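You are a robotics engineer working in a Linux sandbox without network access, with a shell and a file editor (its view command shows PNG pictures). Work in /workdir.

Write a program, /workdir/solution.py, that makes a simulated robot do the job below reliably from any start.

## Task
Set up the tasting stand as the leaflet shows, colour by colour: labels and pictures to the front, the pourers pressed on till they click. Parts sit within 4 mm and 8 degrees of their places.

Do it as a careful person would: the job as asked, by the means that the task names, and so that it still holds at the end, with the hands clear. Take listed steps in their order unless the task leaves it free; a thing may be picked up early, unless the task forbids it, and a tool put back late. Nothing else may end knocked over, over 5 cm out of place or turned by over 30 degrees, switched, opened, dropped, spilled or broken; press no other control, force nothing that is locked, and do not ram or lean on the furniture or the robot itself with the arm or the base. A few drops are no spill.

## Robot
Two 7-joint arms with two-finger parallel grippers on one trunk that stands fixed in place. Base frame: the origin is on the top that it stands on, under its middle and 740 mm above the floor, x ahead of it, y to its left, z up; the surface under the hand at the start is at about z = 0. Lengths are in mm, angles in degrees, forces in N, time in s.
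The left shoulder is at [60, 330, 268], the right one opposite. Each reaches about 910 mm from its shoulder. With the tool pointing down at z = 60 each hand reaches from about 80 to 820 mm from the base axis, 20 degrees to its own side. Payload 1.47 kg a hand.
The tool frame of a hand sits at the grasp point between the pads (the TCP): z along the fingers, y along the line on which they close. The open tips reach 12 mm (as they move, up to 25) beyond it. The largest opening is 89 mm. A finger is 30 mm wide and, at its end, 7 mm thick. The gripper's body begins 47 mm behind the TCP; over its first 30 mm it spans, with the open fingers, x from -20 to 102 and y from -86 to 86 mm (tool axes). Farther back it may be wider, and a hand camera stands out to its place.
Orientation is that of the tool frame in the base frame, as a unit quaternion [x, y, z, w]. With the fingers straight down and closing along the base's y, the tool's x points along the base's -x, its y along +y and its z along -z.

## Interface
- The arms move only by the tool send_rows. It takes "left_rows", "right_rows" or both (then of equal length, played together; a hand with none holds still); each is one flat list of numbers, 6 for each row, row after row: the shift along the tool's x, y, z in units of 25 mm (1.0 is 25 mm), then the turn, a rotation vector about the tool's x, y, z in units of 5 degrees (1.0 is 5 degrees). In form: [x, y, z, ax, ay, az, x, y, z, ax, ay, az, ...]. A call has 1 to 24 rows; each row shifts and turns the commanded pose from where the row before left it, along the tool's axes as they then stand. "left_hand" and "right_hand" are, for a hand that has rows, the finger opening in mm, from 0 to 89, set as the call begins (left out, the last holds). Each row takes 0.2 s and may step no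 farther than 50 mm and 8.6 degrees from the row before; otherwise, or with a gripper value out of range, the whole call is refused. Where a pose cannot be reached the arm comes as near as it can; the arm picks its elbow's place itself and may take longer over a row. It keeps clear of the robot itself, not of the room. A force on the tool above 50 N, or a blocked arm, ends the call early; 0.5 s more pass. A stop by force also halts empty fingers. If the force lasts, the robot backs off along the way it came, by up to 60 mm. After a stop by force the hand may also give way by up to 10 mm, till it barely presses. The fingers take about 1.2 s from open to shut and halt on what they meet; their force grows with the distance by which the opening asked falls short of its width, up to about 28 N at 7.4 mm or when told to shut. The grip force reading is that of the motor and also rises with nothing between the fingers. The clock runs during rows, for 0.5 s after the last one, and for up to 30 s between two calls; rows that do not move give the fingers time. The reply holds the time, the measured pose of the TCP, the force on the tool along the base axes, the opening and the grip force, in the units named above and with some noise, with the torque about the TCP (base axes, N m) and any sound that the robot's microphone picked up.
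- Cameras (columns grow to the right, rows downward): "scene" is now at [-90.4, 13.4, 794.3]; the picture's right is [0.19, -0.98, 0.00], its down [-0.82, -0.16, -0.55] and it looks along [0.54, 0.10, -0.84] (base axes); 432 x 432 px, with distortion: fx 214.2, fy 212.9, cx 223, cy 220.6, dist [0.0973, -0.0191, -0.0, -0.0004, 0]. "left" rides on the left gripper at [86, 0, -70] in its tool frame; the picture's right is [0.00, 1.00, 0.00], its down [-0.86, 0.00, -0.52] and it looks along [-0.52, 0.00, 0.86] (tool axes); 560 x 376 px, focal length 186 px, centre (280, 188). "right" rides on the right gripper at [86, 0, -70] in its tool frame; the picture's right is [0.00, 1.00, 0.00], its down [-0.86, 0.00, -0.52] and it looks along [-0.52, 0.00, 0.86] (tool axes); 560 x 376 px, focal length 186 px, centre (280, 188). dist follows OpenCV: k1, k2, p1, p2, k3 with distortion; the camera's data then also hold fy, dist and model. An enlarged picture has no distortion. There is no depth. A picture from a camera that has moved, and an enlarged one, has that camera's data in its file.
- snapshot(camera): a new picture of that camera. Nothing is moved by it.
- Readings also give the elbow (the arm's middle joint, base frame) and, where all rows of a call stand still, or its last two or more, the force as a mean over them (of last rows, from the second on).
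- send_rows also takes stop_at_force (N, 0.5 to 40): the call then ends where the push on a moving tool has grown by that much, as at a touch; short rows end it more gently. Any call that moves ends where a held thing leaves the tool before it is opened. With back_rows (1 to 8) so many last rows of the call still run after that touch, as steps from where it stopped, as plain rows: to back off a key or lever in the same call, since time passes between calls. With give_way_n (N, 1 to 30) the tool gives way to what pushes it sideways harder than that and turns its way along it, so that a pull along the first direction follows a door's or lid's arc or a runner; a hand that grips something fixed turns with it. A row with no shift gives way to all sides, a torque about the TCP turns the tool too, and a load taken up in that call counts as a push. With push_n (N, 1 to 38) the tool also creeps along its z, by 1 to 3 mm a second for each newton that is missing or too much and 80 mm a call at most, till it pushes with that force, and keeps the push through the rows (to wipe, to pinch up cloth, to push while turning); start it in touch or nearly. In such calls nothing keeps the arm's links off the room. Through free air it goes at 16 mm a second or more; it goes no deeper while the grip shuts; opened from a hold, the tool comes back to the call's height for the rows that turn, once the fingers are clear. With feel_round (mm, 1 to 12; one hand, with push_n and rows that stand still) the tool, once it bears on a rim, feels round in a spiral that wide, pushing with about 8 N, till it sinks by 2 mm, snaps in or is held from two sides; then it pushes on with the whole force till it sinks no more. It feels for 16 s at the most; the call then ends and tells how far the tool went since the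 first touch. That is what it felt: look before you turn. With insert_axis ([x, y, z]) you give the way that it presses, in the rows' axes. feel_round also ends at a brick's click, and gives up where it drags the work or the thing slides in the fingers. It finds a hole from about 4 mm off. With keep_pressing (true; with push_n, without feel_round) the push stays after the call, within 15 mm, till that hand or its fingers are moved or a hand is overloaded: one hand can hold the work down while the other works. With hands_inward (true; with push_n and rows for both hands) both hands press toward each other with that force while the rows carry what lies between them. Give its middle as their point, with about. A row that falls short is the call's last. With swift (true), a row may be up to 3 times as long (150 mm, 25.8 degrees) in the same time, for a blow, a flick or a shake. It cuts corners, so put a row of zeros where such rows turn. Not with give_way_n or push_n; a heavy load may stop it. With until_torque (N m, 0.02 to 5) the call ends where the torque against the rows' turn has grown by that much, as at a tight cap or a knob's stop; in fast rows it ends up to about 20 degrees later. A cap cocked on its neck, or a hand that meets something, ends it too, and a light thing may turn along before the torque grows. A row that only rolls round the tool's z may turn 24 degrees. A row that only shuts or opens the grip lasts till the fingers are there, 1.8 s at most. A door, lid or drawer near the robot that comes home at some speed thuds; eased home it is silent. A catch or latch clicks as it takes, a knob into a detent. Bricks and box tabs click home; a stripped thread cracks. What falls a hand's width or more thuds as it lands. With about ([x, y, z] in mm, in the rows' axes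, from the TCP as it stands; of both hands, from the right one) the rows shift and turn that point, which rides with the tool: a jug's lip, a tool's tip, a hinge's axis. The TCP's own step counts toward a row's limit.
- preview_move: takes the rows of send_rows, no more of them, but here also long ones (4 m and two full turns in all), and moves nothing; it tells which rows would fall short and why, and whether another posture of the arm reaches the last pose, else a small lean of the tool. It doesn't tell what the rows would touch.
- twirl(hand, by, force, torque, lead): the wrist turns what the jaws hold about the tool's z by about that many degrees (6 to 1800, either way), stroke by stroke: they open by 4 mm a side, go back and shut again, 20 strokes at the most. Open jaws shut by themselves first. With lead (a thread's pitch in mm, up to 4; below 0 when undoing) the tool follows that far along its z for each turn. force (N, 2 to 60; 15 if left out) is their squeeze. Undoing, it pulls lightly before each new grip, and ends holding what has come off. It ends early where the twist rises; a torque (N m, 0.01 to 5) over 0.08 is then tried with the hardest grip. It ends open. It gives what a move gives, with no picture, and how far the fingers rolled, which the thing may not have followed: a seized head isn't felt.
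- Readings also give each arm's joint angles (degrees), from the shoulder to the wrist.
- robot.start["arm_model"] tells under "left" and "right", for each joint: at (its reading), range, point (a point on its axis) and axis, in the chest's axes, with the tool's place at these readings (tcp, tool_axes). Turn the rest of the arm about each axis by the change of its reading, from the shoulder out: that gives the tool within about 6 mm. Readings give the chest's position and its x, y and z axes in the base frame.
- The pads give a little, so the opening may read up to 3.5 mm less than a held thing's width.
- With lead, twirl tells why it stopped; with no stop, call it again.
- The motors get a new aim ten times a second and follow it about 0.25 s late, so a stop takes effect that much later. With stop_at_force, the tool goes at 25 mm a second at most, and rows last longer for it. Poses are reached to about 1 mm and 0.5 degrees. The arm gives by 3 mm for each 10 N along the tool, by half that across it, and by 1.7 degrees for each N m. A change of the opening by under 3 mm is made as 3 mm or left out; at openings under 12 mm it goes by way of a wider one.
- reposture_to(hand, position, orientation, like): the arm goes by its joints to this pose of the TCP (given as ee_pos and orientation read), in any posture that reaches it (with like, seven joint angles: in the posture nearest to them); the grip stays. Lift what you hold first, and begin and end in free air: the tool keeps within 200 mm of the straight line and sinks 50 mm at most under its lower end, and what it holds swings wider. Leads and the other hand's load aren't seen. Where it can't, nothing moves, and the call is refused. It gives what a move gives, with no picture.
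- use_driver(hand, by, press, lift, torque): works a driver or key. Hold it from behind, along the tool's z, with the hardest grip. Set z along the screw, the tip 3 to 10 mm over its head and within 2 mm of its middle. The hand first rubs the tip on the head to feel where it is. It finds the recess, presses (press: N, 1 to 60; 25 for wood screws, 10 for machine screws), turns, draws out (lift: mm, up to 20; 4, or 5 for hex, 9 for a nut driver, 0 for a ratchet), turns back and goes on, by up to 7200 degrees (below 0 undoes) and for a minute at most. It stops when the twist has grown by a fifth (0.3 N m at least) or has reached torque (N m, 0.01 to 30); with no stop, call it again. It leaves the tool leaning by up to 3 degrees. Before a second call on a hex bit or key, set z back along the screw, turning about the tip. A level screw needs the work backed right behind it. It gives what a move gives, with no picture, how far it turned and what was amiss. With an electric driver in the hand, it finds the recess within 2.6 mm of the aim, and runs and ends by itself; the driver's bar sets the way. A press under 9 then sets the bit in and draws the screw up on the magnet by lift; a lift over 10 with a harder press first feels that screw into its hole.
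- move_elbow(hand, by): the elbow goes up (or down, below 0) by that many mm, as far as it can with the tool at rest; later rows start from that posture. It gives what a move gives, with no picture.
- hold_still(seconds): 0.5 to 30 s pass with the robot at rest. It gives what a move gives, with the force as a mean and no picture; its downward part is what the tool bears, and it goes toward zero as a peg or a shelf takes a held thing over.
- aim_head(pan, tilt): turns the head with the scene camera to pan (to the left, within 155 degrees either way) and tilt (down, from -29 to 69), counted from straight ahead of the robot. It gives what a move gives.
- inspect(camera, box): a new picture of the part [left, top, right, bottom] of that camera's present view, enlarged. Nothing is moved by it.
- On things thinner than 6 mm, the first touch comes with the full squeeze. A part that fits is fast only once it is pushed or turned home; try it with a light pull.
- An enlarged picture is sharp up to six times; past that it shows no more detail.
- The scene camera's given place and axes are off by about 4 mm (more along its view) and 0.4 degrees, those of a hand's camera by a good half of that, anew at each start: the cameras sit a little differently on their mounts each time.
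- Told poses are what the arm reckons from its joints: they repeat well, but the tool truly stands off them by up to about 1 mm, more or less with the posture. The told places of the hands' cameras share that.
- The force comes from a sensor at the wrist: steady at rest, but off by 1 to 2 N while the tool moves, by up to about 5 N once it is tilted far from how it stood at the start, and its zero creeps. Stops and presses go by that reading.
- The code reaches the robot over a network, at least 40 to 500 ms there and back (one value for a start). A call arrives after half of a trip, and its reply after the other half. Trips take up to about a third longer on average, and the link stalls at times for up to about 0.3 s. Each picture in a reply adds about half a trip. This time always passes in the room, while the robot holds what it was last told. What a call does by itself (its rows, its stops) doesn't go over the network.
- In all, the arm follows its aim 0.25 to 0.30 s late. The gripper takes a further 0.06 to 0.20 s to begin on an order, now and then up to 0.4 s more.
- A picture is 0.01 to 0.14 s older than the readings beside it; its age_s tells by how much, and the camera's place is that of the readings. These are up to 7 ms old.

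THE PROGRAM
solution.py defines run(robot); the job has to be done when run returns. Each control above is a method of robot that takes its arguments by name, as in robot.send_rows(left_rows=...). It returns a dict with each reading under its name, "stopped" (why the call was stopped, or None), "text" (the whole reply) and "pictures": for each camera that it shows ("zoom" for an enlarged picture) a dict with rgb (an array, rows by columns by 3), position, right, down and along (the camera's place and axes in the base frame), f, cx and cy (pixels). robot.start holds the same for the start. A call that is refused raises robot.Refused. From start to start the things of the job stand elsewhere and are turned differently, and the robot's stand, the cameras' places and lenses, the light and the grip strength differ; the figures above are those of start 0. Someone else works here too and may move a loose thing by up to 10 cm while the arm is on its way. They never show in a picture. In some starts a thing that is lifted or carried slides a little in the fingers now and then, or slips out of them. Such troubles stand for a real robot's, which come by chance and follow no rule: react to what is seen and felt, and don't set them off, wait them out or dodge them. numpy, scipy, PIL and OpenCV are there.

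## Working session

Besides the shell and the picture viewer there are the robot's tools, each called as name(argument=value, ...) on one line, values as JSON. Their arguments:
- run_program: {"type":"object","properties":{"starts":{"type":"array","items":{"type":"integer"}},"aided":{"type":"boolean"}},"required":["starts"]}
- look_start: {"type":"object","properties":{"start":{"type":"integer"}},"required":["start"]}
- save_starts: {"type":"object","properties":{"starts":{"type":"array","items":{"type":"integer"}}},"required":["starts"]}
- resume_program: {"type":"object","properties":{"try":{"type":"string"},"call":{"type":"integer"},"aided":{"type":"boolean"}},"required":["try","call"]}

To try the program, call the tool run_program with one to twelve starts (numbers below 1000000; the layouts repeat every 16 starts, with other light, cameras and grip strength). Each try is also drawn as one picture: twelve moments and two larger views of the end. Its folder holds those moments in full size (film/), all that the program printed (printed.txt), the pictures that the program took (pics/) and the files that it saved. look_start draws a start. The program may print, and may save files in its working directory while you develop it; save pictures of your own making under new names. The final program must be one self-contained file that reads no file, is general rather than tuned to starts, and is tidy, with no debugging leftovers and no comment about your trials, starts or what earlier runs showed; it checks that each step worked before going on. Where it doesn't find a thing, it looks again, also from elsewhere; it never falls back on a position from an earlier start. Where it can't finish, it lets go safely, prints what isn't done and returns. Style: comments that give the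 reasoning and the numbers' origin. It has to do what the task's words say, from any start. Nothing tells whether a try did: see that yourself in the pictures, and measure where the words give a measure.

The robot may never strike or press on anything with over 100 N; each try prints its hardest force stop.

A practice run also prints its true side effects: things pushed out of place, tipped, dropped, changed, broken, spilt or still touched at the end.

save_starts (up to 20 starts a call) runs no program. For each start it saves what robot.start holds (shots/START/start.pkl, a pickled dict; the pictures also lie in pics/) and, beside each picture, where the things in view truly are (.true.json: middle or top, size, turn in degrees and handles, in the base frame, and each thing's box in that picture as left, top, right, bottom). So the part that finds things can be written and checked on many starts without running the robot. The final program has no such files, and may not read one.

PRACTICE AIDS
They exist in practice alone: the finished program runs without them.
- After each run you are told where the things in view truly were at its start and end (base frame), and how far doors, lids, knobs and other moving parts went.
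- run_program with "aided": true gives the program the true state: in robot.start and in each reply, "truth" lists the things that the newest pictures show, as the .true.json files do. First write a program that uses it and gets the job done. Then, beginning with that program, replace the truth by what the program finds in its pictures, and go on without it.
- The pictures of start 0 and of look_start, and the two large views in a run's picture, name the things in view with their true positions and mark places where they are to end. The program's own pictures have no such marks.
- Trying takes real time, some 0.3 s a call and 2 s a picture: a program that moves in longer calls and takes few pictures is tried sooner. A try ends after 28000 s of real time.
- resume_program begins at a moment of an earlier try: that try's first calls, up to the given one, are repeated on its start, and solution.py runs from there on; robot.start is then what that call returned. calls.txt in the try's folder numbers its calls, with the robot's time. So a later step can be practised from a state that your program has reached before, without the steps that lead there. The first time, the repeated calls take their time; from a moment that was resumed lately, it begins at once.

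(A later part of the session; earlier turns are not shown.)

```bash
cd /workdir && cat src/c_view.py
```

```text
# ----------------------------------------------------------------------------- pictures

# A hand camera in the tool's axes (x to the picture's right, y down it, z along the view).
CAMERA_MOUNT = shift(86, 0, -70) @ spin("y", -31.08) @ spin("z", 90)
PICTURE_SIZE = np.array([560, 376])
FOCAL_LENGTH = 186
SEAT_ERROR = (1.5, 1.5, 3.0, 0.2, 0.2, 0.2)     # how far off a hand camera is said to sit

# Tints are (log R/G, log B/G) against the grey table, so brightness and colour cast drop
# out. Each material is a line of tints, measured in pictures from glare to full colour.
TINTS = {
    "yellow": ((0.0, -0.42), (0.03, -1.05), (0.03, -1.8)),
    "orange": ((0.33, -0.14), (0.45, -0.4), (0.55, -0.85), (0.9, -1.2)),
    "green": ((-0.15, -0.1), (-0.35, -0.52), (-0.6, -1.0)),
    "blue": ((-0.22, 0.2), (-0.72, 0.39), (-1.4, 0.6)),
    "oak": ((0.17, -0.2), (0.27, -0.42)),           # the stand
    "pine": ((0.07, -0.14), (0.1, -0.27)),          # the boards that the parts come on
    "grey": ((0.02, -0.02), (-0.03, 0.08)),         # table, walls and paper
    "navy": ((-0.2, 0.45), (-0.6, 0.95)),           # the window frame
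}
COLOURS = ("yellow", "orange", "green", "blue")
TINT_STEP, TINT_LIMIT = 0.02, 2.0


def tint_tables():
    """For each material, how likely it is at each tint: the nearest line wins, softly."""
    steps = np.arange(-TINT_LIMIT, TINT_LIMIT + TINT_STEP, TINT_STEP)
    tints = grid(steps, steps)
    weights = {}
    for name, line in TINTS.items():
        dots = np.concatenate([np.linspace(a, b, 25) for a, b in zip(line, line[1:])])
        weights[name] = np.exp(-length(tints[:, None] - dots).min(1) / 0.03)
    total = sum(weights.values())
    return {name: (weight / total).reshape(len(steps), -1).astype(np.float32)
            for name, weight in weights.items()}


TINT_TABLES = tint_tables()


class Camera:
    """A hand camera, with what has been learned about its seat and its colour cast."""

    def __init__(self, arm):
        self.arm = arm
        self.seat = np.eye(4)       # its true pose in the axes of its told pose
        self.cast = np.zeros(2)     # the tint in which it shows the grey table

    def enlarged(self, low, size):
        box = [int(edge) for edge in (*low, *(low + size))]
        return self.arm.link.call("inspect", camera=self.arm.side, box=box)["pictures"]["zoom"]

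    def snapshot(self):
        return self.arm.link.call("snapshot", camera=self.arm.side)["pictures"][self.arm.side]

    def wide_view(self):
        """The whole view at twice the detail, from four quarters brought to one exposure."""
        if self.arm.load is None and self.arm.opening < FULL_OPEN - 10:
            self.arm.set_fingers(FULL_OPEN)     # they hide less that way
        whole = self.snapshot()
        rgb = cv2.resize(whole["rgb"], None, fx=2, fy=2).astype(np.float32)
        width, height = PICTURE_SIZE
        for left, top in itertools.product((0, width), (0, height)):
            quarter = self.enlarged(np.array([left, top]) // 2, PICTURE_SIZE // 2)["rgb"]
            place = rgb[top:top + height, left:left + width]
            place[:] = quarter * (place.mean() / quarter.mean())
        doubled = {name: 2 * whole[name] for name in ("f", "cx", "cy")}
        return View(self, {**whole, **doubled, "rgb": rgb.clip(0, 255).astype(np.uint8)})

    def close_view(self, points):
        """The part of the view that holds these points, enlarged."""
        local = carry(inverse(self.arm.tool @ CAMERA_MOUNT), points)
        pixels = local[:, :2] / local[:, 2:].clip(20) * FOCAL_LENGTH + PICTURE_SIZE / 2
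        low, high = pixels.min(0).clip(0, PICTURE_SIZE), pixels.max(0).clip(0, PICTURE_SIZE)
        share = max(((high - low) / PICTURE_SIZE).max(), 0.2)
        if share > 0.9:
            return View(self, self.snapshot())
        size = np.round(PICTURE_SIZE * share)
        low = np.round((low + high - size) / 2).clip(0, PICTURE_SIZE - size)
        return View(self, self.enlarged(low, size))

    def learn_cast(self, views):
        """Takes the commonest tint of the table top in these views as grey."""
        spots = grid(range(60, 700, 8), range(-480, 600, 8), [0])
        tints = np.concatenate([view.at(view.tint, spots)[view.at(view.seen, spots) > 0]
                                for view in views])
        # Wood is warmer than the table, so the search begins among the cooler tints.
        self.cast = np.array([np.percentile(tints[:, 0], 35), np.percentile(tints[:, 1], 65)])
        for _ in range(20):
            weights = np.exp(-(length(tints - self.cast) / 0.04) ** 2)
            self.cast = weights @ tints / weights.sum()
        for view in views:
            view.maps.clear()


class View:
    """One picture with its camera's pose, and maps of which material shows where."""

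    def __init__(self, camera, picture):
        self.camera = camera
        self.rgb = picture["rgb"]
        self.told = shift(*picture["position"])
        axes = np.array([picture["right"], picture["down"], picture["along"]]).T
        self.told[:3, :3] = Rotation.from_matrix(axes).as_matrix()
        # The told centre counts from the picture's corner, array indices from a pixel's middle.
        self.lens = np.array([[picture["f"], 0, picture["cx"] - 0.5],
                              [0, picture["f"], picture["cy"] - 0.5], [0, 0, 1]])
        logs = np.log(cv2.GaussianBlur(self.rgb.astype(np.float32), (0, 0), 0.9) + 4)
        self.tint = logs[..., ::2] - logs[..., 1:2]
        self.light = logs.max(2)
        # For edges, a change of tint counts for more than one of brightness: shadows have none.
        self.contrast = np.dstack([logs.mean(2), 1.3 * self.tint])
        self.maps = {}
        self.seen = 1 - self.outline(self.own_arm(camera.arm))
        self.seen[[0, -1]] = self.seen[:, [0, -1]] = 0

    @staticmethod
    def own_arm(arm):
        """Convex pieces that cover the camera's own arm and gripper, with 2 mm to spare."""
        inner, tip = arm.opening / 2, fingertip(arm.opening)
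        linkage = knuckles(arm.opening)[:, None] + grid((-11, 11), (-11, 11), (-11, 11))
        finger = [np.r_[grid((-17, 17), (inner - 2.5, inner + 15), (tip - 42, tip - 11)),
                        grid((-17, 17), (inner - 2.5, inner + 9), [tip + 2])],
                  np.r_[linkage.reshape(-1, 3), grid((-16, 16), [inner / 2 + 2], [-55])]]
        pieces = finger + [piece * (1, -1, 1) for piece in finger]
        pieces.append(grid((-20, 23), (-48, 48), (-70, -48)))
        ball = 1.2 * unit(grid(*[(-1, 0, 1)] * 3))
        links = arm.link_balls(arm.frames([arm.joints]))[0, :, None] + LINK_BALLS[:, 4:, None] * ball
        return [carry(arm.tool, piece) for piece in pieces] + list(links)

    @property
    def pose(self):
        return self.told @ self.camera.seat

    @property
    def eye(self):
        return self.pose[:3, 3]

    def pixels(self, points, pose=None):
        rays = carry(inverse(self.pose if pose is None else pose), points)
        rays[..., 2] = rays[..., 2].clip(1)
        return (rays @ self.lens.T)[..., :2] / rays[..., 2:]

    def at(self, image, points):
        """The image's values where these points show; its rim stands for all beyond it."""
        last = np.array(image.shape[1::-1]) - 1
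        pixels = np.round(self.pixels(points)).clip(0, last).astype(int)
        return image[pixels[..., 1], pixels[..., 0]]

    def sees(self, points, screens):
        """Which points are in the picture, with none of these solids in front of them."""
        seen = self.at(self.seen, points) > 0
        if len(screens) and seen.any():
            steps = np.linspace(2, 13, 24)[:, None] ** 2
            sights = points[seen, None] + unit(self.eye - points[seen])[:, None] * steps
            seen[seen] = distance(screens, sights).min(1) > 1
        return seen

    def outline(self, pieces):
        """A mask of convex pieces, each given by its corners."""
        mask = np.zeros(self.rgb.shape[:2], np.uint8)
        for piece in pieces:
            local = carry(inverse(self.pose), piece)
            ahead, behind = local[local[:, 2] > 10, None], local[local[:, 2] <= 10]
            if len(ahead):      # what lies behind the camera is cut off 10 mm before it
                cuts = ahead + (behind - ahead) * (10 - ahead[..., 2:]) / (behind - ahead)[..., 2:]
                pixels = self.pixels(np.r_[ahead[:, 0], cuts.reshape(-1, 3)], np.eye(4))
                hull = cv2.convexHull(pixels.astype(np.float32))
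                cv2.fillConvexPoly(mask, np.round(hull).astype(np.int32), 1)
        return mask.astype(np.float32)

    def shows(self, material):
        """How likely each pixel is to show the material; zero behind the own hand."""
        if material not in self.maps:
            # Black plastic has about a third of the picture's middle brightness.
            level = np.median(self.light[::4, ::4][self.seen[::4, ::4] > 0])
            if material == "black":
                plain = ((0.3 - length(self.tint - self.camera.cast)) / 0.12).clip(0, 1)
                likely = ((level - self.light - 0.55) / 0.35).clip(0, 1) * plain
            else:
                tint = (self.tint - self.camera.cast).clip(-TINT_LIMIT, TINT_LIMIT)
                index = np.round((tint + TINT_LIMIT) / TINT_STEP).astype(int)
                likely = TINT_TABLES[material][index[..., 0], index[..., 1]]
            self.maps[material] = (likely * self.seen).astype(np.float32)
        return self.maps[material]


def panel(pose, across, up, step, layer=0):
    """Patches over a rectangle in a pose's x-z plane, facing its -y.

    A patch is its middle, its normal times its area, and the layer that it should match.
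    """
    counts = [max(1, round((high - low) / step)) for low, high in (across, up)]
    x, z = (np.linspace(*span, 2 * count + 1)[1::2] for span, count in zip((across, up), counts))
    middles = carry(pose, grid(x, [0], z))
    area = np.ptp(across) * np.ptp(up) / len(middles)
    return np.c_[middles, np.tile([*(-pose[:3, 1] * area), layer], (len(middles), 1))]


def lid(height, along_x, along_y, step, layer=0):
    """Patches over a level rectangle, facing up."""
    return panel(shift(z=height) @ spin("x", -90), along_x, along_y, step, layer)


def casing(half_x, half_y, bottom, top, step):
    """Patches over the four sides and the bottom of a box."""
    sides = [panel(spin("z", turn) @ shift(y=-depth), (-width, width), (bottom, top), step)
             for turn, (width, depth) in zip((0, 90, 180, 270), [(half_x, half_y), (half_y, half_x)] * 2)]
    return sides + [panel(shift(z=bottom) @ spin("x", 90), (-half_x, half_x), (-half_y, half_y), step)]


def lathe(profile, step, layer=0):
    """Patches over a turned shape; its (radius, z) profile runs up the outside."""
    patches = []
    for start, end in zip(np.array(profile), np.array(profile[1:])):
        count = max(1, round(length(end - start) / step))
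        wider, higher = (end - start) / count
        for radius, z in np.linspace(start, end, 2 * count + 1)[1::2]:
            ways = ring(1, 1, max(3, round(2 * np.pi * radius / step)))
            normals = ways * (higher, higher, -wider) * 2 * np.pi * radius / len(ways)
            patches.append(np.c_[ways * (radius, radius, z), normals, np.full(len(ways), layer)])
    return np.concatenate(patches)


class Match:
    """Scores poses of a patch model by what the pictures show where its patches would be.

    Each view brings a stack of layers, positive where they suit the thing and negative
    where they don't. The score is their sum over the area (mm^2) turned to the cameras.

    For a loose part that area is taken as it covers the table behind it, so that standing
    and lying compare fairly. And as its glossy faces mirror the table at a slant, they then
    count less against a pose.
    """

    def __init__(self, patches, views, layers, loose=False):
        self.patches = np.concatenate(patches).astype(np.float32)
        self.views, self.loose = views, loose
        self.layers = [np.asarray(stack, np.float32) for stack in layers]

    def __call__(self, poses):
        if len(poses) > 200:
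            return np.concatenate([self(poses[i:i + 200]) for i in range(0, len(poses), 200)])
        middles, normals = self.patches[:, :3], self.patches[:, 3:6]
        layer = self.patches[:, 6].astype(np.int32)
        back = inverse(poses)
        ground = carry(poses, [middles.mean(0)])[:, 0] * (1, 1, 0)
        total = np.zeros(len(poses))
        for view, layers in zip(self.views, self.layers):
            eyes = carry(back, [view.eye])[:, 0].astype(np.float32)
            squares = (eyes ** 2).sum(1)[:, None] - 2 * eyes @ middles.T + (middles ** 2).sum(1)
            squares = squares.clip(50 ** 2)
            areas = (eyes @ normals.T - (middles * normals).sum(1)).clip(0) / np.sqrt(squares)
            onto = (view.lens @ (inverse(view.pose) @ poses)[:, :3]).astype(np.float32)
            rays = onto[:, :, :3] @ middles.T + onto[:, :, 3:]
            depth = rays[:, 2].clip(1)
            _, height, width = layers.shape
            columns = (rays[:, 0] / depth + 0.5).clip(0, width - 1).astype(np.int32)
            rows = (rays[:, 1] / depth + 0.5).clip(0, height - 1).astype(np.int32)
            values = layers.ravel()[(layer * height + rows) * width + columns]
            if self.loose:
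                values = np.maximum(values, values * areas / length(normals))
                areas *= length(ground - view.eye)[:, None] ** 2 / squares
            total += (values * areas * (depth > 1)).sum(1)
        return total


def climb(score, pose, spread, rounds=9, tries=70):
    """The best pose near a first guess, and its score, by a shrinking random search.

    spread is how far to search at first: three shifts and three turns, in the base's axes.
    """
    spread, middle = np.array(spread, float), np.zeros(6)
    place = shift(*pose[:3, 3])
    best = pose, -np.inf
    for _ in range(rounds):
        changes = middle + RANDOM.normal(size=(tries, 6)) * spread
        changes[0] = middle
        poses = place @ twist(changes) @ inverse(place) @ pose
        scores = score(poses)
        order = np.argsort(-scores)[:tries // 7]
        if scores[order[0]] > best[1]:
            best = poses[order[0]], scores[order[0]]
        middle = changes[order].mean(0)
        spread = 0.35 * spread + 0.65 * changes[order].std(0)
    return best


def on_table(places):
    """Level poses from rows of x, y and turn."""
    return shift(places[:, 0], places[:, 1]) @ spin("z", places[:, 2])


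def search(score, poses, spread, keep=3):
    """Climbs from the best few of many poses."""
    best = poses[np.argsort(-score(poses))[:keep]]
    return max((climb(score, pose, spread) for pose in best), key=lambda found: found[1])


def ring(radius, z, count=32):
    angles = np.radians(np.arange(count) * 360 / count)
    return np.c_[radius * np.cos(angles), radius * np.sin(angles), np.full(count, z)]


def oblong(half_x, half_y, z, rounding=0.0):
    """The corners of a level rectangle, counterclockwise; rounded ones in three steps."""
    if not rounding:
        return np.array([(half_x, half_y, z), (-half_x, half_y, z),
                         (-half_x, -half_y, z), (half_x, -half_y, z)])
    arcs = ring(rounding, 0, 12)[(np.arange(4)[:, None] * 3 + np.arange(4)) % 12]
    return (oblong(half_x - rounding, half_y - rounding, z)[:, None] + arcs).reshape(-1, 3)


def trace(loop, step, eye=None):
    """Points along a closed line and its directions there, evenly spaced as seen from an eye."""
    sides = np.roll(loop, -1, 0) - loop
    lengths = length(sides if eye is None else np.cross(sides, unit(loop - eye))) + 1e-6
    ends = np.cumsum(lengths)
    marks = np.arange(step / 2, ends[-1], step)
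    side = np.searchsorted(ends, marks)
    share = 1 - (ends[side] - marks) / lengths[side]
    return np.c_[loop[side] + sides[side] * share[:, None], unit(sides[side])]


def silhouette(corners_, view, pose, step):
    """The outline of a convex body in a view, traced in the body's own axes."""
    hull = cv2.convexHull(view.pixels(carry(pose, corners_)).astype(np.float32), returnPoints=False)
    return trace(corners_[hull[:, 0]], step, carry(inverse(pose), [view.eye]))


class EdgeProbe:
    """The edges that a view shows near some lines of a model.

    Through each traced point a short probe is laid, across the line and the sight. Where the
    picture changes most along it is an edge. Given a material, edges that have it on the
    inside alone are preferred.
    """

    def __init__(self, view, pose, traced, reach, material=None, screens=()):
        points, along = carry(pose, traced[:, :3]), traced[:, 3:] @ pose[:3, :3].T
        across = unit(np.cross(along, points - view.eye))
        seen = view.at(view.seen, points + np.array([-2, 2])[:, None, None] * across).min(0) > 0
        seen[seen] = view.sees(points[seen], screens)
        self.view, self.points, self.across = view, points[seen], across[seen]
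        self.offsets = np.linspace(-reach, reach, 51)
        self.strength = np.zeros((seen.sum(), len(self.offsets)))
        self.pixel = carry(inverse(view.pose), self.points)[:, 2:] / view.lens[0, 0]    # in mm
        if not seen.any():
            return
        probes = self.points[:, None] + self.across[:, None] * self.offsets[:, None]
        profile = np.mean([
            cv2.remap(view.contrast, view.pixels(probes + along[seen, None] * aside).astype("f4"),
                      None, cv2.INTER_CUBIC, borderMode=cv2.BORDER_REPLICATE)
            for aside in (-1, -0.5, 0, 0.5, 1)], 0)
        slope = gaussian_filter1d(profile, 1, axis=1, order=1)
        change = length(slope) * self.pixel / (self.offsets[1] - self.offsets[0])
        peak = (change[:, 1:-1] > change[:, :-2]) & (change[:, 1:-1] >= change[:, 2:])
        # The grain of a picture makes changes of up to about 0.015 a pixel.
        self.strength[:, 1:-1] = peak * (change ** 2 / (change ** 2 + 0.03 ** 2))[:, 1:-1]
        if material:
            aside = (self.across * (0.5 + 2 * self.pixel))[:, None]
            within, beyond = (view.at(view.shows(material), probes + way * aside) for way in (-1, 1))
            self.strength *= 0.15 + 0.85 * (within - beyond).clip(0)

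    def levers(self, frame):
        """How far each point moves along its probe as a frame shifts and turns in its own axes."""
        turning = np.radians(np.cross(self.points - frame[:3, 3], self.across))
        return np.c_[self.across @ frame[:3, :3], turning @ frame[:3, :3]]


def fit_edges(probes_at, pose, freedom, reaches=(6, 3), pivot=np.eye(4), seats=()):
    """Draws a model onto the edges near it. Returns its pose and the share of it that fits.

    probes_at(pose, reach) lays the probes. freedom is how far the pose may be off: three
    shifts and three turns of the pivot, a frame that is given in the model's axes. The seats
    of the cameras that are named are corrected along with it.
    """
    first = pose @ pivot
    for reach in reaches:
        probes = [probe for probe in probes_at(pose, reach) if len(probe.points)]
        if not probes:
            return pose, 0.0
        frame = pose @ pivot
        levers = np.concatenate([
            np.hstack([probe.levers(frame)] + [-probe.levers(probe.view.pose)
                                               * (probe.view.camera is camera) for camera in seats])
            for probe in probes])
        spreads = np.r_[freedom, SEAT_ERROR * len(seats)] + 1e-4
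        so_far = np.concatenate([untwist(inverse(first) @ frame)]
                                + [untwist(camera.seat) for camera in seats])
        strength = np.concatenate([probe.strength for probe in probes])
        pixel = np.concatenate([probe.pixel for probe in probes])
        offsets, change = probes[0].offsets, np.zeros(len(spreads))
        # Each point is drawn to the edges near it, within a width that narrows step by step.
        for width in np.geomspace(reach / 2.5, 0.45, 14):
            widths = np.maximum(width, 0.8 * pixel)
            pulls = strength * np.exp(-((offsets - (levers @ change)[:, None]) / widths) ** 2 / 2)
            fitting = pulls.max(1)
            # Neighbouring points err alike, so ten of them count as one.
            pulls /= (pulls.sum(1, keepdims=True) + 0.3) * 10 * widths ** 2
            change = np.linalg.solve((levers.T * pulls.sum(1)) @ levers + np.diag(spreads ** -2),
                                     levers.T @ (pulls @ offsets) - so_far / spreads ** 2)
        pose = frame @ twist(change[:6]) @ inverse(pivot)
        for camera, correction in zip(seats, change[6:].reshape(-1, 6)):
            camera.seat = camera.seat @ twist(correction)
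    # A short outline, such as a bottle's neck, tells nearly as much as a long one.
    counts = [len(probe.points) for probe in probes]
    return pose, np.average(fitting, weights=1 / (np.repeat(counts, counts) + 15))
```

```bash
cd /workdir && cat src/d_world.py src/f_plan.py
```

```text
# ---------------------------------------------------------------- the room and its things
# All sizes here were measured in pictures from the hand cameras.

# The room's origin is the table's far right corner, where the two walls meet;
# its x points into the back wall and its y along it to the left.
TABLE_SIZE = (796, 1199)
FRAME_DEPTH, FRAME_WIDTH, FRAME_FOOT, FRAME_SPAN = 38, 57, 204, (44, 1150)
FURNITURE = (
    ((0, -500, -500), (500, 2500, 2000)),           # back wall
    ((-2000, -500, -500), (500, 0, 2000)),          # side wall
    ((-FRAME_DEPTH, FRAME_SPAN[0], FRAME_FOOT), (100, FRAME_SPAN[1], 2000)),    # window
    ((-275, 1160, 380), (100, 2500, 2000)),         # shelf
    ((-2000, -100, -500), (-890, 150, 2000)),       # door frame
    ((-700, 1230, -100), (100, 2500, 140)),         # what stands on the bench
)
# The leaflet's page, 420 by 305, leans back on an easel; its origin is its lower edge's middle.
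LEAFLET_PAGE = shift(y=-96.5) @ spin("x", -29)


# The robot's own trunk, and the feet of its arms.
TRUNK = block(np.eye(4), (-150, -65, 0), (65, 65, 950), 60)
FEET = [drum(shift(SHOULDER[0], side * SHOULDER[1]), 60, 0, 300) for side in (1, -1)]

# The stand's origin is under its middle; its front is toward -y. Each of its four columns
# has a pocket for the bottle at the back, a well for the cup and a slot for the tile.
STAND_HALF, STAND_TOP = (145, 85), 38
COLUMNS = (-105, -35, 35, 105)
POCKET_Y, WELL_Y, SLOT_Y = 54, -6.2, -64.5
POCKET_FLOOR, WELL_FLOOR, SLOT_FLOOR = 14, 30, 26
POCKET_HALF, WELL_RADIUS, SLOT_HALF, BEVEL = 19.2, 18.35, (25.25, 5.4), 1.5
BOARD_HALF, BOARD_TOP = (90, 145), 9
# One board is a rack, with pegs for the pourers and pairs of rails for the tiles.
PEGS, RAILS = grid((-45, 45), (30, 100)), grid((-45, 45), (-40, -110))


# Two opposite faces: frames whose y runs from one to the other, their distance, the flat
# part of them (half its width, its bottom and top) and a price for using them at all.
Grip = namedtuple("Grip", "frames width half bottom top price")
ALL_ROUND = spin("z", np.arange(0, 360, 15))
END_TO_END = spin("x", (90, -90))


class Part:
    """A loose part. Its origin is the middle of its foot; its label or picture faces -y."""

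    kind = ""
    height = 0
    symmetry = 0        # the turn after which its shape is the same; 0 if it is round
    boxes = ()          # half width, half depth, bottom, top, radius of the upright edges
    cover = ()          # balls that hold it: x, y, z, radius
    rests = ()          # how it is tipped in the ways that it can lie
    skin = ()           # patches; those of layer 0 show its colour, those of layer 1 don't
    skin_top = 0        # up to where it has its colour
    shells = ()         # convex bodies that give outlines, and whether each has its colour
    rims = ()           # closed lines on its top
    label = None        # points all over its label or picture, column by column
    grips = ()          # where it may be pinched
    seat = (0, 0)       # its y and z in a column of the stand
    depth = 0           # how far it goes into its seat

    def __init__(self, colour, pose=None):
        self.colour, self.pose = colour, pose
        self.last_place = None      # where it was before it went missing
        self.column = None          # the colour of the column in which it is seated
        self.attempts = self.failures = 0
        self.laid_out = False       # whether it has been laid down so as to be stood up
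        self.hemmed_in = False      # whether no hand could get at it
        self.clicked = False

    def __str__(self):
        return f"{self.colour} {self.kind}"

    @property
    def middle(self):
        return carry(self.pose, [(0, 0, self.height / 2)])[0]

    @property
    def upright(self):
        return lean(self.pose) < 20

    def lose(self, why):
        """Marks the part as missing, and returns the setback that tells of it."""
        self.last_place, self.pose, self.column = self.middle, None, None
        self.laid_out = self.clicked = False
        return Setback(f"the {self} {why}")

    def solids(self, margin=0.0, pose=None):
        return [block(self.pose if pose is None else pose, np.array([-x, -y, bottom]) - margin,
                      np.array([x, y, top]) + margin, max(rounding + margin, 0))
                for x, y, bottom, top, rounding in self.boxes]

    def balls(self, pose):
        balls = np.array(self.cover, float)
        return np.c_[carry(pose, balls[:, :3]), balls[:, 3]]

    def pieces(self, margin, pose=None):
        """Convex pieces that hold it, for masking it in pictures."""
        return [carry(self.pose if pose is None else pose,
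                      np.concatenate([oblong(x + margin, y + margin, z, max(rounding + margin, 0))
                                      for z in (bottom - margin, top + margin)]))
                for x, y, bottom, top, rounding in self.boxes]

    def lowered(self, poses, floor):
        """The poses, each at the height at which the part touches what is under it."""
        spine = np.concatenate([grid([0], [0], np.linspace(bottom, top, 7), [radius])
                                for _, radius, bottom, top, _ in self.boxes])
        points = carry(poses, spine[:, :3])
        lowest = points[..., 2] - spine[:, 3] * np.sin(np.radians(lean(poses)))[..., None]
        return shift(z=(floor(points) - lowest).max(-1)) @ poses

    def probes(self, view, pose, reach, screens):
        screens = screens + self.solids(-4, pose)[:1]
        probes = [EdgeProbe(view, pose, silhouette(body, view, pose, 2), reach,
                            self.colour if coloured else None, screens)
                  for body, coloured in self.shells]
        if carry(inverse(pose), [view.eye])[0, 2] > self.height + 15:
            probes += [EdgeProbe(view, pose, trace(rim, 1.5), reach, None, screens)
                       for rim in self.rims]
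        return probes


def turned(*profile):
    return np.concatenate([ring(radius, z) for radius, z in profile])


class Bottle(Part):
    kind, height, symmetry = "bottle", 126, 90
    skin_top = 100
    boxes = ((18, 18, 0, 98, 4), (10, 10, 98, 126, 10))
    cover = ((0, 0, 16, 24), (0, 0, 40, 24), (0, 0, 63, 24), (0, 0, 86, 24), (0, 0, 115, 14))
    rests = (spin("y", 90), spin("y", 62))      # flat, and with its shoulder on the stand
    skin = (*casing(16, 16, 3, 92, 10), lathe(((17.5, 92), (9, 100)), 8),
            lathe(((9.3, 104), (9.3, 126), (0, 126)), 10, layer=1))
    shells = ((np.r_[oblong(17.3, 17.3, 0, 5), oblong(17.3, 17.3, 92, 5), ring(9.5, 101)], False),
              (np.r_[oblong(16.3, 16.3, 4, 3.5), oblong(16.3, 16.3, 92, 3.5), ring(9, 101)], True),
              (turned((9.3, 100), (9.3, 125.5)), False))
    rims = (ring(8.3, 126), oblong(17, 17, 90, 6))
    label = grid(range(-10, 11), [-17.5], range(44, 84)).reshape(21, -1, 3)
    grips = (Grip(ALL_ROUND[::6], 36, 13, 4, 90, 0), Grip(ALL_ROUND[::6], 20, 0, 102, 126, 1))
    seat, depth = (POCKET_Y, POCKET_FLOOR), STAND_TOP - POCKET_FLOOR


class Pourer(Part):
    kind, height = "pourer", 54
    skin_top = 21
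    boxes = ((14, 14, 0, 22, 14), (4.5, 4.5, 22, 54, 4.5))
    cover = ((0, 0, 11, 17), (0, 0, 42, 13))
    rests = (spin("y", 90), spin("y", 107))     # on its cap alone, and on the spout's tip too
    skin = (lathe(((0, 0), (14, 0), (14, 19), (9, 22)), 6), lathe(((8.5, 22), (0, 29)), 6, layer=1))
    shells = ((turned((13.7, 0), (13.8, 19), (11.2, 21.5)), True),
              (turned((4, 28), (2, 53.7)), False))
    rims = (ring(8.7, 22),)
    grips = (Grip(ALL_ROUND, 28, 0, 0, 19, 0), Grip(ALL_ROUND[::6], 6.5, 0, 30, 54, 2))
    depth = 14
    seat = (POCKET_Y, POCKET_FLOOR + Bottle.height - depth)


class Cup(Part):
    kind, height = "cup", 50
    skin_top = 50
    boxes = ((18, 18, 0, 25, 18), (19.6, 19.6, 25, 50, 19.6))
    cover = ((0, 0, 15, 21), (0, 0, 36, 24))
    rests = (spin("y", 85), spin("y", 180))
    skin = (lathe(((0, 0), (15.5, 0), (19.7, 50), (16.5, 50)), 8),
            lathe(((16.5, 50), (0, 50)), 8, layer=1))
    shells = ((turned((15.9, 0.3), (19.9, 49.3), (19, 50)), True),)
    rims = (ring(17.2, 49.7),)
    grips = (Grip(ALL_ROUND, 39.5, 0, 24, 50, 0), Grip(shift(z=25) @ END_TO_END, 50, 9, -9, 9, 1.5))
    seat, depth = (WELL_Y, WELL_FLOOR), STAND_TOP - WELL_FLOOR


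class Tile(Part):
    kind, height, symmetry = "tile", 42, 180
    skin_top = 42
    boxes = ((24, 4.5, 0, 42, 1),)
    cover = tuple(grid((-12, 12), [0], (11, 31), [15]))
    rests = (spin("y", 90), spin("x", -90))     # on its side, and flat
    skin = (*casing(24, 4.5, 0, 42, 7), lid(42, (-24, 24), (-4.5, 4.5), 5))
    shells = ((np.r_[oblong(22.8, 3.3, 0), oblong(23.9, 4.4, 1.2, 1.5),
                     oblong(23.9, 4.4, 40.8, 1.5), oblong(22.8, 3.3, 42)], True),)
    label = grid(range(-10, 11), [-4.5], range(12, 31)).reshape(21, -1, 3)
    header = grid(range(-10, 11), [-4.5], range(31, 41)).reshape(21, -1, 3)    # blank if upside down
    grips = (Grip(ALL_ROUND[::12], 9, 23, 1, 41, 0), Grip(ALL_ROUND[6::12], 48, 4, 1, 41, 1),
             Grip(shift(z=21) @ END_TO_END, 42, 23, -4, 4, 1))
    seat, depth = (SLOT_Y, SLOT_FLOOR), STAND_TOP - SLOT_FLOOR


class World:
    """What has been seen so far."""

    def __init__(self):
        self.room = self.leaflet = self.stand = self.rack = None
        self.columns = {}   # each colour's x on the stand
        self.boards, self.parts = [], []
        self.doubt = 0      # how far the furniture may be from where it is thought to be
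        self.surveyed = False
        self.unsure = False     # whether things at the stand were not as thought

    def leaflet_solid(self):
        return block(self.leaflet @ LEAFLET_PAGE, (-212, -1, -60), (212, 150, 307))

    def stand_solid(self):
        x, y = STAND_HALF
        return block(self.stand, (-x, -y, 0), (x, y, STAND_TOP))

    def floor(self, points):
        """The height of what lies under these points: table, board or stand."""
        heights = np.zeros(points.shape[:-1])
        tops = [(board, BOARD_HALF, BOARD_TOP) for board in self.boards]
        for pose, half, top in tops + [(self.stand, STAND_HALF, STAND_TOP)]:
            heights[(np.abs(carry(inverse(pose), points)[..., :2]) < half).all(-1)] = top
        return heights

    def screens(self, without=()):
        """What may stand between a camera and a part."""
        return [self.stand_solid(), self.leaflet_solid()] + [
            solid for part in self.parts if part.pose is not None and part not in without
            for solid in part.solids()]

    def ground(self):
        """The table and the boards."""
        x, y = BOARD_HALF
        return [block(self.room, (-2000, -500, -500), (500, 2500, 0))] + [
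            block(board, (-x, -y, 0), (x, y, BOARD_TOP)) for board in self.boards]

    def fixtures(self):
        doubt = np.array([self.doubt, self.doubt, 0])
        return [TRUNK, self.leaflet_solid()] + [block(self.room, low - doubt, high + doubt)
                                                for low, high in FURNITURE]

    def things(self, without=()):
        """All that stands on the ground or round it."""
        solids = self.fixtures()
        if not self.surveyed:       # a bottle may stand anywhere on the table
            return solids + [block(self.room, (-TABLE_SIZE[0], 0, 0), (0, TABLE_SIZE[1], 140))]
        solids += [drum(self.rack @ shift(*peg), 9.5, 0, 18) for peg in PEGS]
        solids += [block(self.rack @ shift(*rail), (-22, -11, 0), (22, 11, 18)) for rail in RAILS]
        return solids + self.screens(without)

    def solids(self, without=()):
        return self.ground() + self.things(without)

    def seat(self, part, colour):
        return self.stand @ shift(self.columns[colour], *part.seat)

    def seated(self, kind, colour):
        return next((part for part in self.parts
                     if isinstance(part, kind) and part.column == colour), None)

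    def column_under(self, part):
        """The colour of a column in whose seat the part stands, whichever way it faces."""
        for colour in self.columns:
            off = inverse(self.seat(part, colour)) @ part.pose
            if length(off[:2, 3]) < 4 and abs(off[2, 3]) < 2.5 and lean(off) < 6:
                return colour
        return None

    def loose(self):
        return [part for part in self.parts if part.pose is not None and not part.column]

    def move_stand(self, pose):
        for part in self.parts:
            if part.column:
                part.pose = pose @ inverse(self.stand) @ part.pose
        self.stand = pose


# ------------------------------------------------------------------- planning a transfer

PAD_HALF, PAD_LENGTH = 15, 36
RELEASE = 9         # the fingers open by this much to let go
HOVER = 65          # a part is brought to this height over its goal, and looked at there
BUDGET = 14         # a plain transfer costs about 1.5; one dearer than this is not tried
Transfer = namedtuple("Transfer", "cost arm grasp width opening rise posture goal")


@functools.cache
def grasp_families(kind):
    """All ways to pinch a kind of part, as (tool poses in the part's axes, prices, width).

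    The grasps of one family differ only by a small shift, so the arm reaches all or none.
    A grasp is cheap where the pads cover much of the part, in their middle and near its own.
    """
    part = kind("", np.eye(4))
    families = []
    for grip in kind.grips:
        tip = fingertip(grip.width)
        face = grid(np.arange(-grip.half, grip.half + 1), [0], np.arange(grip.bottom, grip.top + 1))
        x, z = grid(range(-16, 17, 2), np.linspace(grip.bottom - 6, grip.top + 4, 19)).T
        for tilt in (0, *np.outer((8, 16, *range(30, 151, 15)), (1, -1)).ravel()):
            tools = shift(x, 0, z) @ spin("y", 180 + tilt) @ shift(z=-tip)
            on_pad = carry(inverse(tools), face) - (0, 0, tip - PAD_LENGTH / 2)
            inset = ((PAD_HALF, PAD_LENGTH / 2) - np.abs(on_pad[..., ::2])).min(2)
            weights = ((inset - 1.5) / 3).clip(0, 1)        # the pads' edges are rounded
            weights /= weights.sum(1, keepdims=True) + 1e-9
            middles = weights @ face
            extent = np.sqrt(12 * (weights * length(face - middles[:, None]) ** 2).sum(1)).clip(1)
            lever = length(carry(grip.frames[0], middles) - (0, 0, kind.skin_top / 2))
            prices = (grip.price + 10 / extent + (lever / extent / 2) ** 2
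                      + (6 / inset.max(1).clip(1)) ** 2
                      + ((weights * on_pad[..., 0]).sum(1) / 14) ** 2)
            good = (extent > 6) & (inset.max(1) > 5)
            for opening, gap in ((grip.width, -1.5), (FULL_OPEN, 6)):
                good &= gap_of_balls(part.solids(), grip.frames[0] @ tools, hand_balls(opening)) > gap
            for stretch in np.unique((z - z.min()) // 40):
                members = np.flatnonzero(good & ((z - z.min()) // 40 == stretch))
                if len(members):
                    families += [(frame @ tools[members], prices[members], grip.width)
                                 for frame in grip.frames]
    return families


def raised(tools, height):
    """Tool poses moved upward, in the plane in which the fingers pass a part."""
    closing = tools[..., :3, 1]
    return shift(*(height * unit((0, 0, 1) - closing * closing[..., 2:])).T) @ tools


def slant_price(part, tool):
    """A price for a leaning hand, a camera on its low side, and fingers that close off level."""
    return (((180 - lean(tool)) / 55) ** 2 + max(-tool[2, 0], 0)
            + (tool[2, 1] / (0.25 if part.symmetry else 0.4)) ** 2)


def nearby(solids, places):
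    """The solids that a hand at one of these places could meet."""
    return [solid for solid in solids if distance([solid], places).min() < 260] or solids[:1]


def hand_gap(solids, tools, opening):
    """The hand's clearance on its way down to each of these poses."""
    return np.min([gap_of_balls(solids, raised(tools, height), hand_balls(opening))
                   for height in (0, 30, 70)], 0)


def tightness(gaps):
    """A price for coming close. Poses are known to about 1 mm, and 9 mm is ample."""
    return np.where(gaps > 0.8, 4 * (1 - gaps / 9).clip(0) ** 2 + 0.2 * (1 - gaps / 30).clip(0), np.inf)


def best_place(arm, obstacles, tools, hand, prices):
    """Of many places for the tool, the number of the cheapest in reach, and its cost."""
    # A hand that leans toward its shoulder is the likeliest to get there.
    outward = (tools[:, :3, 2] * unit(tools[:, :3, 3] - arm.shoulder))[:, :2].sum(1)
    prices = prices + 0.5 * (outward.max() - outward)
    best = None, np.inf
    for number in np.argsort(prices)[:30]:
        if prices[number] + 0.5 >= best[1]:
            break
        cost = arm.reach(obstacles, [raised(tools[number], HOVER), tools[number]], hand)[1] / 2
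        if prices[number] + cost < best[1]:
            best = number, prices[number] + cost
    return best


def plan_transfer(body, part, goals, goal_prices, budget=BUDGET):
    """The cheapest way for one hand to bring a part to one of these goals, or None."""
    ground, things = body.world.ground(), body.world.things([part])
    round_part, round_goals = nearby(things, part.middle), nearby(things, goals[:, :3, 3])
    obstacles = {arm: body.obstacles(arm, [part]) for arm in body.arms}
    # After failures the prices are shaken, so that the same grasp isn't tried for ever.
    families = [(grasps, prices + slant_price(part, part.pose @ grasps[0])
                 + slant_price(part, goals[0] @ grasps[0])
                 + RANDOM.uniform(0, 0.5 * part.failures), width)
                for grasps, prices, width in grasp_families(type(part))]
    top = np.concatenate(part.pieces(0))[:, 2].max()
    best = Transfer(budget, *[None] * 7)
    for grasps, prices, width in sorted(families, key=lambda family: family[1].min()):
        if prices.min() + 0.7 > best.cost:      # the arm's postures cost about that at least
            break
        # The tips come forward as the fingers shut, and must still clear the ground then.
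        clear = np.min([gap_of_balls(ground, pose @ grasps, hand_balls(width))
                        for pose in (part.pose, goals[0])], 0) > 1.5
        if not clear.any():
            continue
        grasps, margins = grasps[clear], (9, 6, 4, 2.5)
        prices = prices[clear] + [
            tightness(hand_gap(round_part, part.pose @ grasps, width + 2 * margin))
            + tightness(np.array(margin)) for margin in margins]
        on_stand = tightness(gap_of_balls([body.world.stand_solid()], goals[0] @ grasps,
                                          hand_balls(width)))
        margin, member = np.unravel_index((prices + on_stand).argmin(), prices.shape)
        price, grasp, opening = prices[margin, member], grasps[member], width + 2 * margins[margin]
        if price + 0.7 > best.cost:
            continue
        pick, places = part.pose @ grasp, goals @ grasp
        hand = np.r_[hand_balls(opening), part.balls(inverse(grasp))]
        rise = max(top + 25 - carry(pick, hand_balls(width)[:8, :3])[:, 2].min(), 50)
        place_prices = goal_prices + tightness(hand_gap(round_goals, places, width + RELEASE))
        for arm in body.arms:
            posture, cost = arm.reach(obstacles[arm], [raised(pick, rise), pick], hand)
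            cost = price + cost / 2 + 0.3 * (arm is not body.working)
            if cost < best.cost:
                number, more = best_place(arm, obstacles[arm], places, hand, place_prices)
                if cost + more < best.cost:
                    best = Transfer(cost + more, arm, grasp, width, opening, rise, posture,
                                    goals[number])
    return best if best.arm else None


def bare_goals(world, part, tip):
    """Poses for a part, tipped that way, on a few bare spots, and their prices."""
    depth, width = TABLE_SIZE
    spots = carry(world.room, grid(range(110 - depth, -150, 15), range(150, width - 110, 15), [0]))
    gaps = distance(world.things([part]) + FEET, spots + (0, 0, BOARD_TOP + 5))
    # A hand can lean every way at about 470 mm from its shoulder.
    reaches = np.abs(np.array([length(spots - foot[:3, 3] * (1, 1, 0)) for foot, _, _ in FEET]) - 470)
    prices = (3 * (1 - gaps / 95).clip(0) ** 2 + (reaches.min(0) / 200) ** 2
              + length(spots - part.middle) / 800)
    turns = spin("z", np.arange(0, 360, 30)) @ tip @ shift(z=-part.height / 2)
    footprint = np.concatenate([corners(solid) for solid in part.solids(12, np.eye(4))])
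    goals, goal_prices = [], []
    for number in np.argsort(prices):
        if len(goals) == 6:
            break
        if gaps[number] < part.height / 2 + 5 and lean(tip) > 20 or gaps[number] < 40:
            continue
        # A board does as well as the table, but not its edge.
        poses = shift(*spots[number]) @ turns
        poses = poses[np.ptp(world.floor(carry(poses, footprint)), axis=1) == 0]
        if len(poses) >= len(turns) / 2:
            goals.append(part.lowered(poses, world.floor))
            goal_prices += [prices[number]] * len(poses)
            gaps[length(spots - spots[number]) < 100] = 0
    if not goals:
        raise Setback("there is no bare spot on the table")
    return np.concatenate(goals), np.array(goal_prices)


def plan_standing_up(body, part, budget):
    return plan_transfer(body, part, *bare_goals(body.world, part, np.eye(4)), budget)


def plan_laying_out(body, part, budget):
    """A transfer that lays a part down where, and turned so that, it is easy to stand up."""
    flat = abs(part.pose[2, 1]) > 0.7 and isinstance(part, Tile)
    goals, prices = bare_goals(body.world, part, part.rests[int(flat)])
    # That takes a hand which leans toward the part's top, and so can turn it up by 90 degrees.
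    middles = carry(goals, [(0, 0, part.height / 2)])[:, 0] + (0, 0, 20)
    tools = shift(*middles.T) @ spin("z", heading(goals[:, :, 2])) @ spin("y", 30) @ spin("x", 180)
    solids, hand = body.world.solids([part]), hand_balls(FULL_OPEN)
    prices += tightness(hand_gap(body.world.things([part]), tools, FULL_OPEN))
    prices += [min(arm.reach(solids, [tool], hand)[1] for arm in body.arms) / 2 for tool in tools]
    return plan_transfer(body, part, goals, prices, budget)
```

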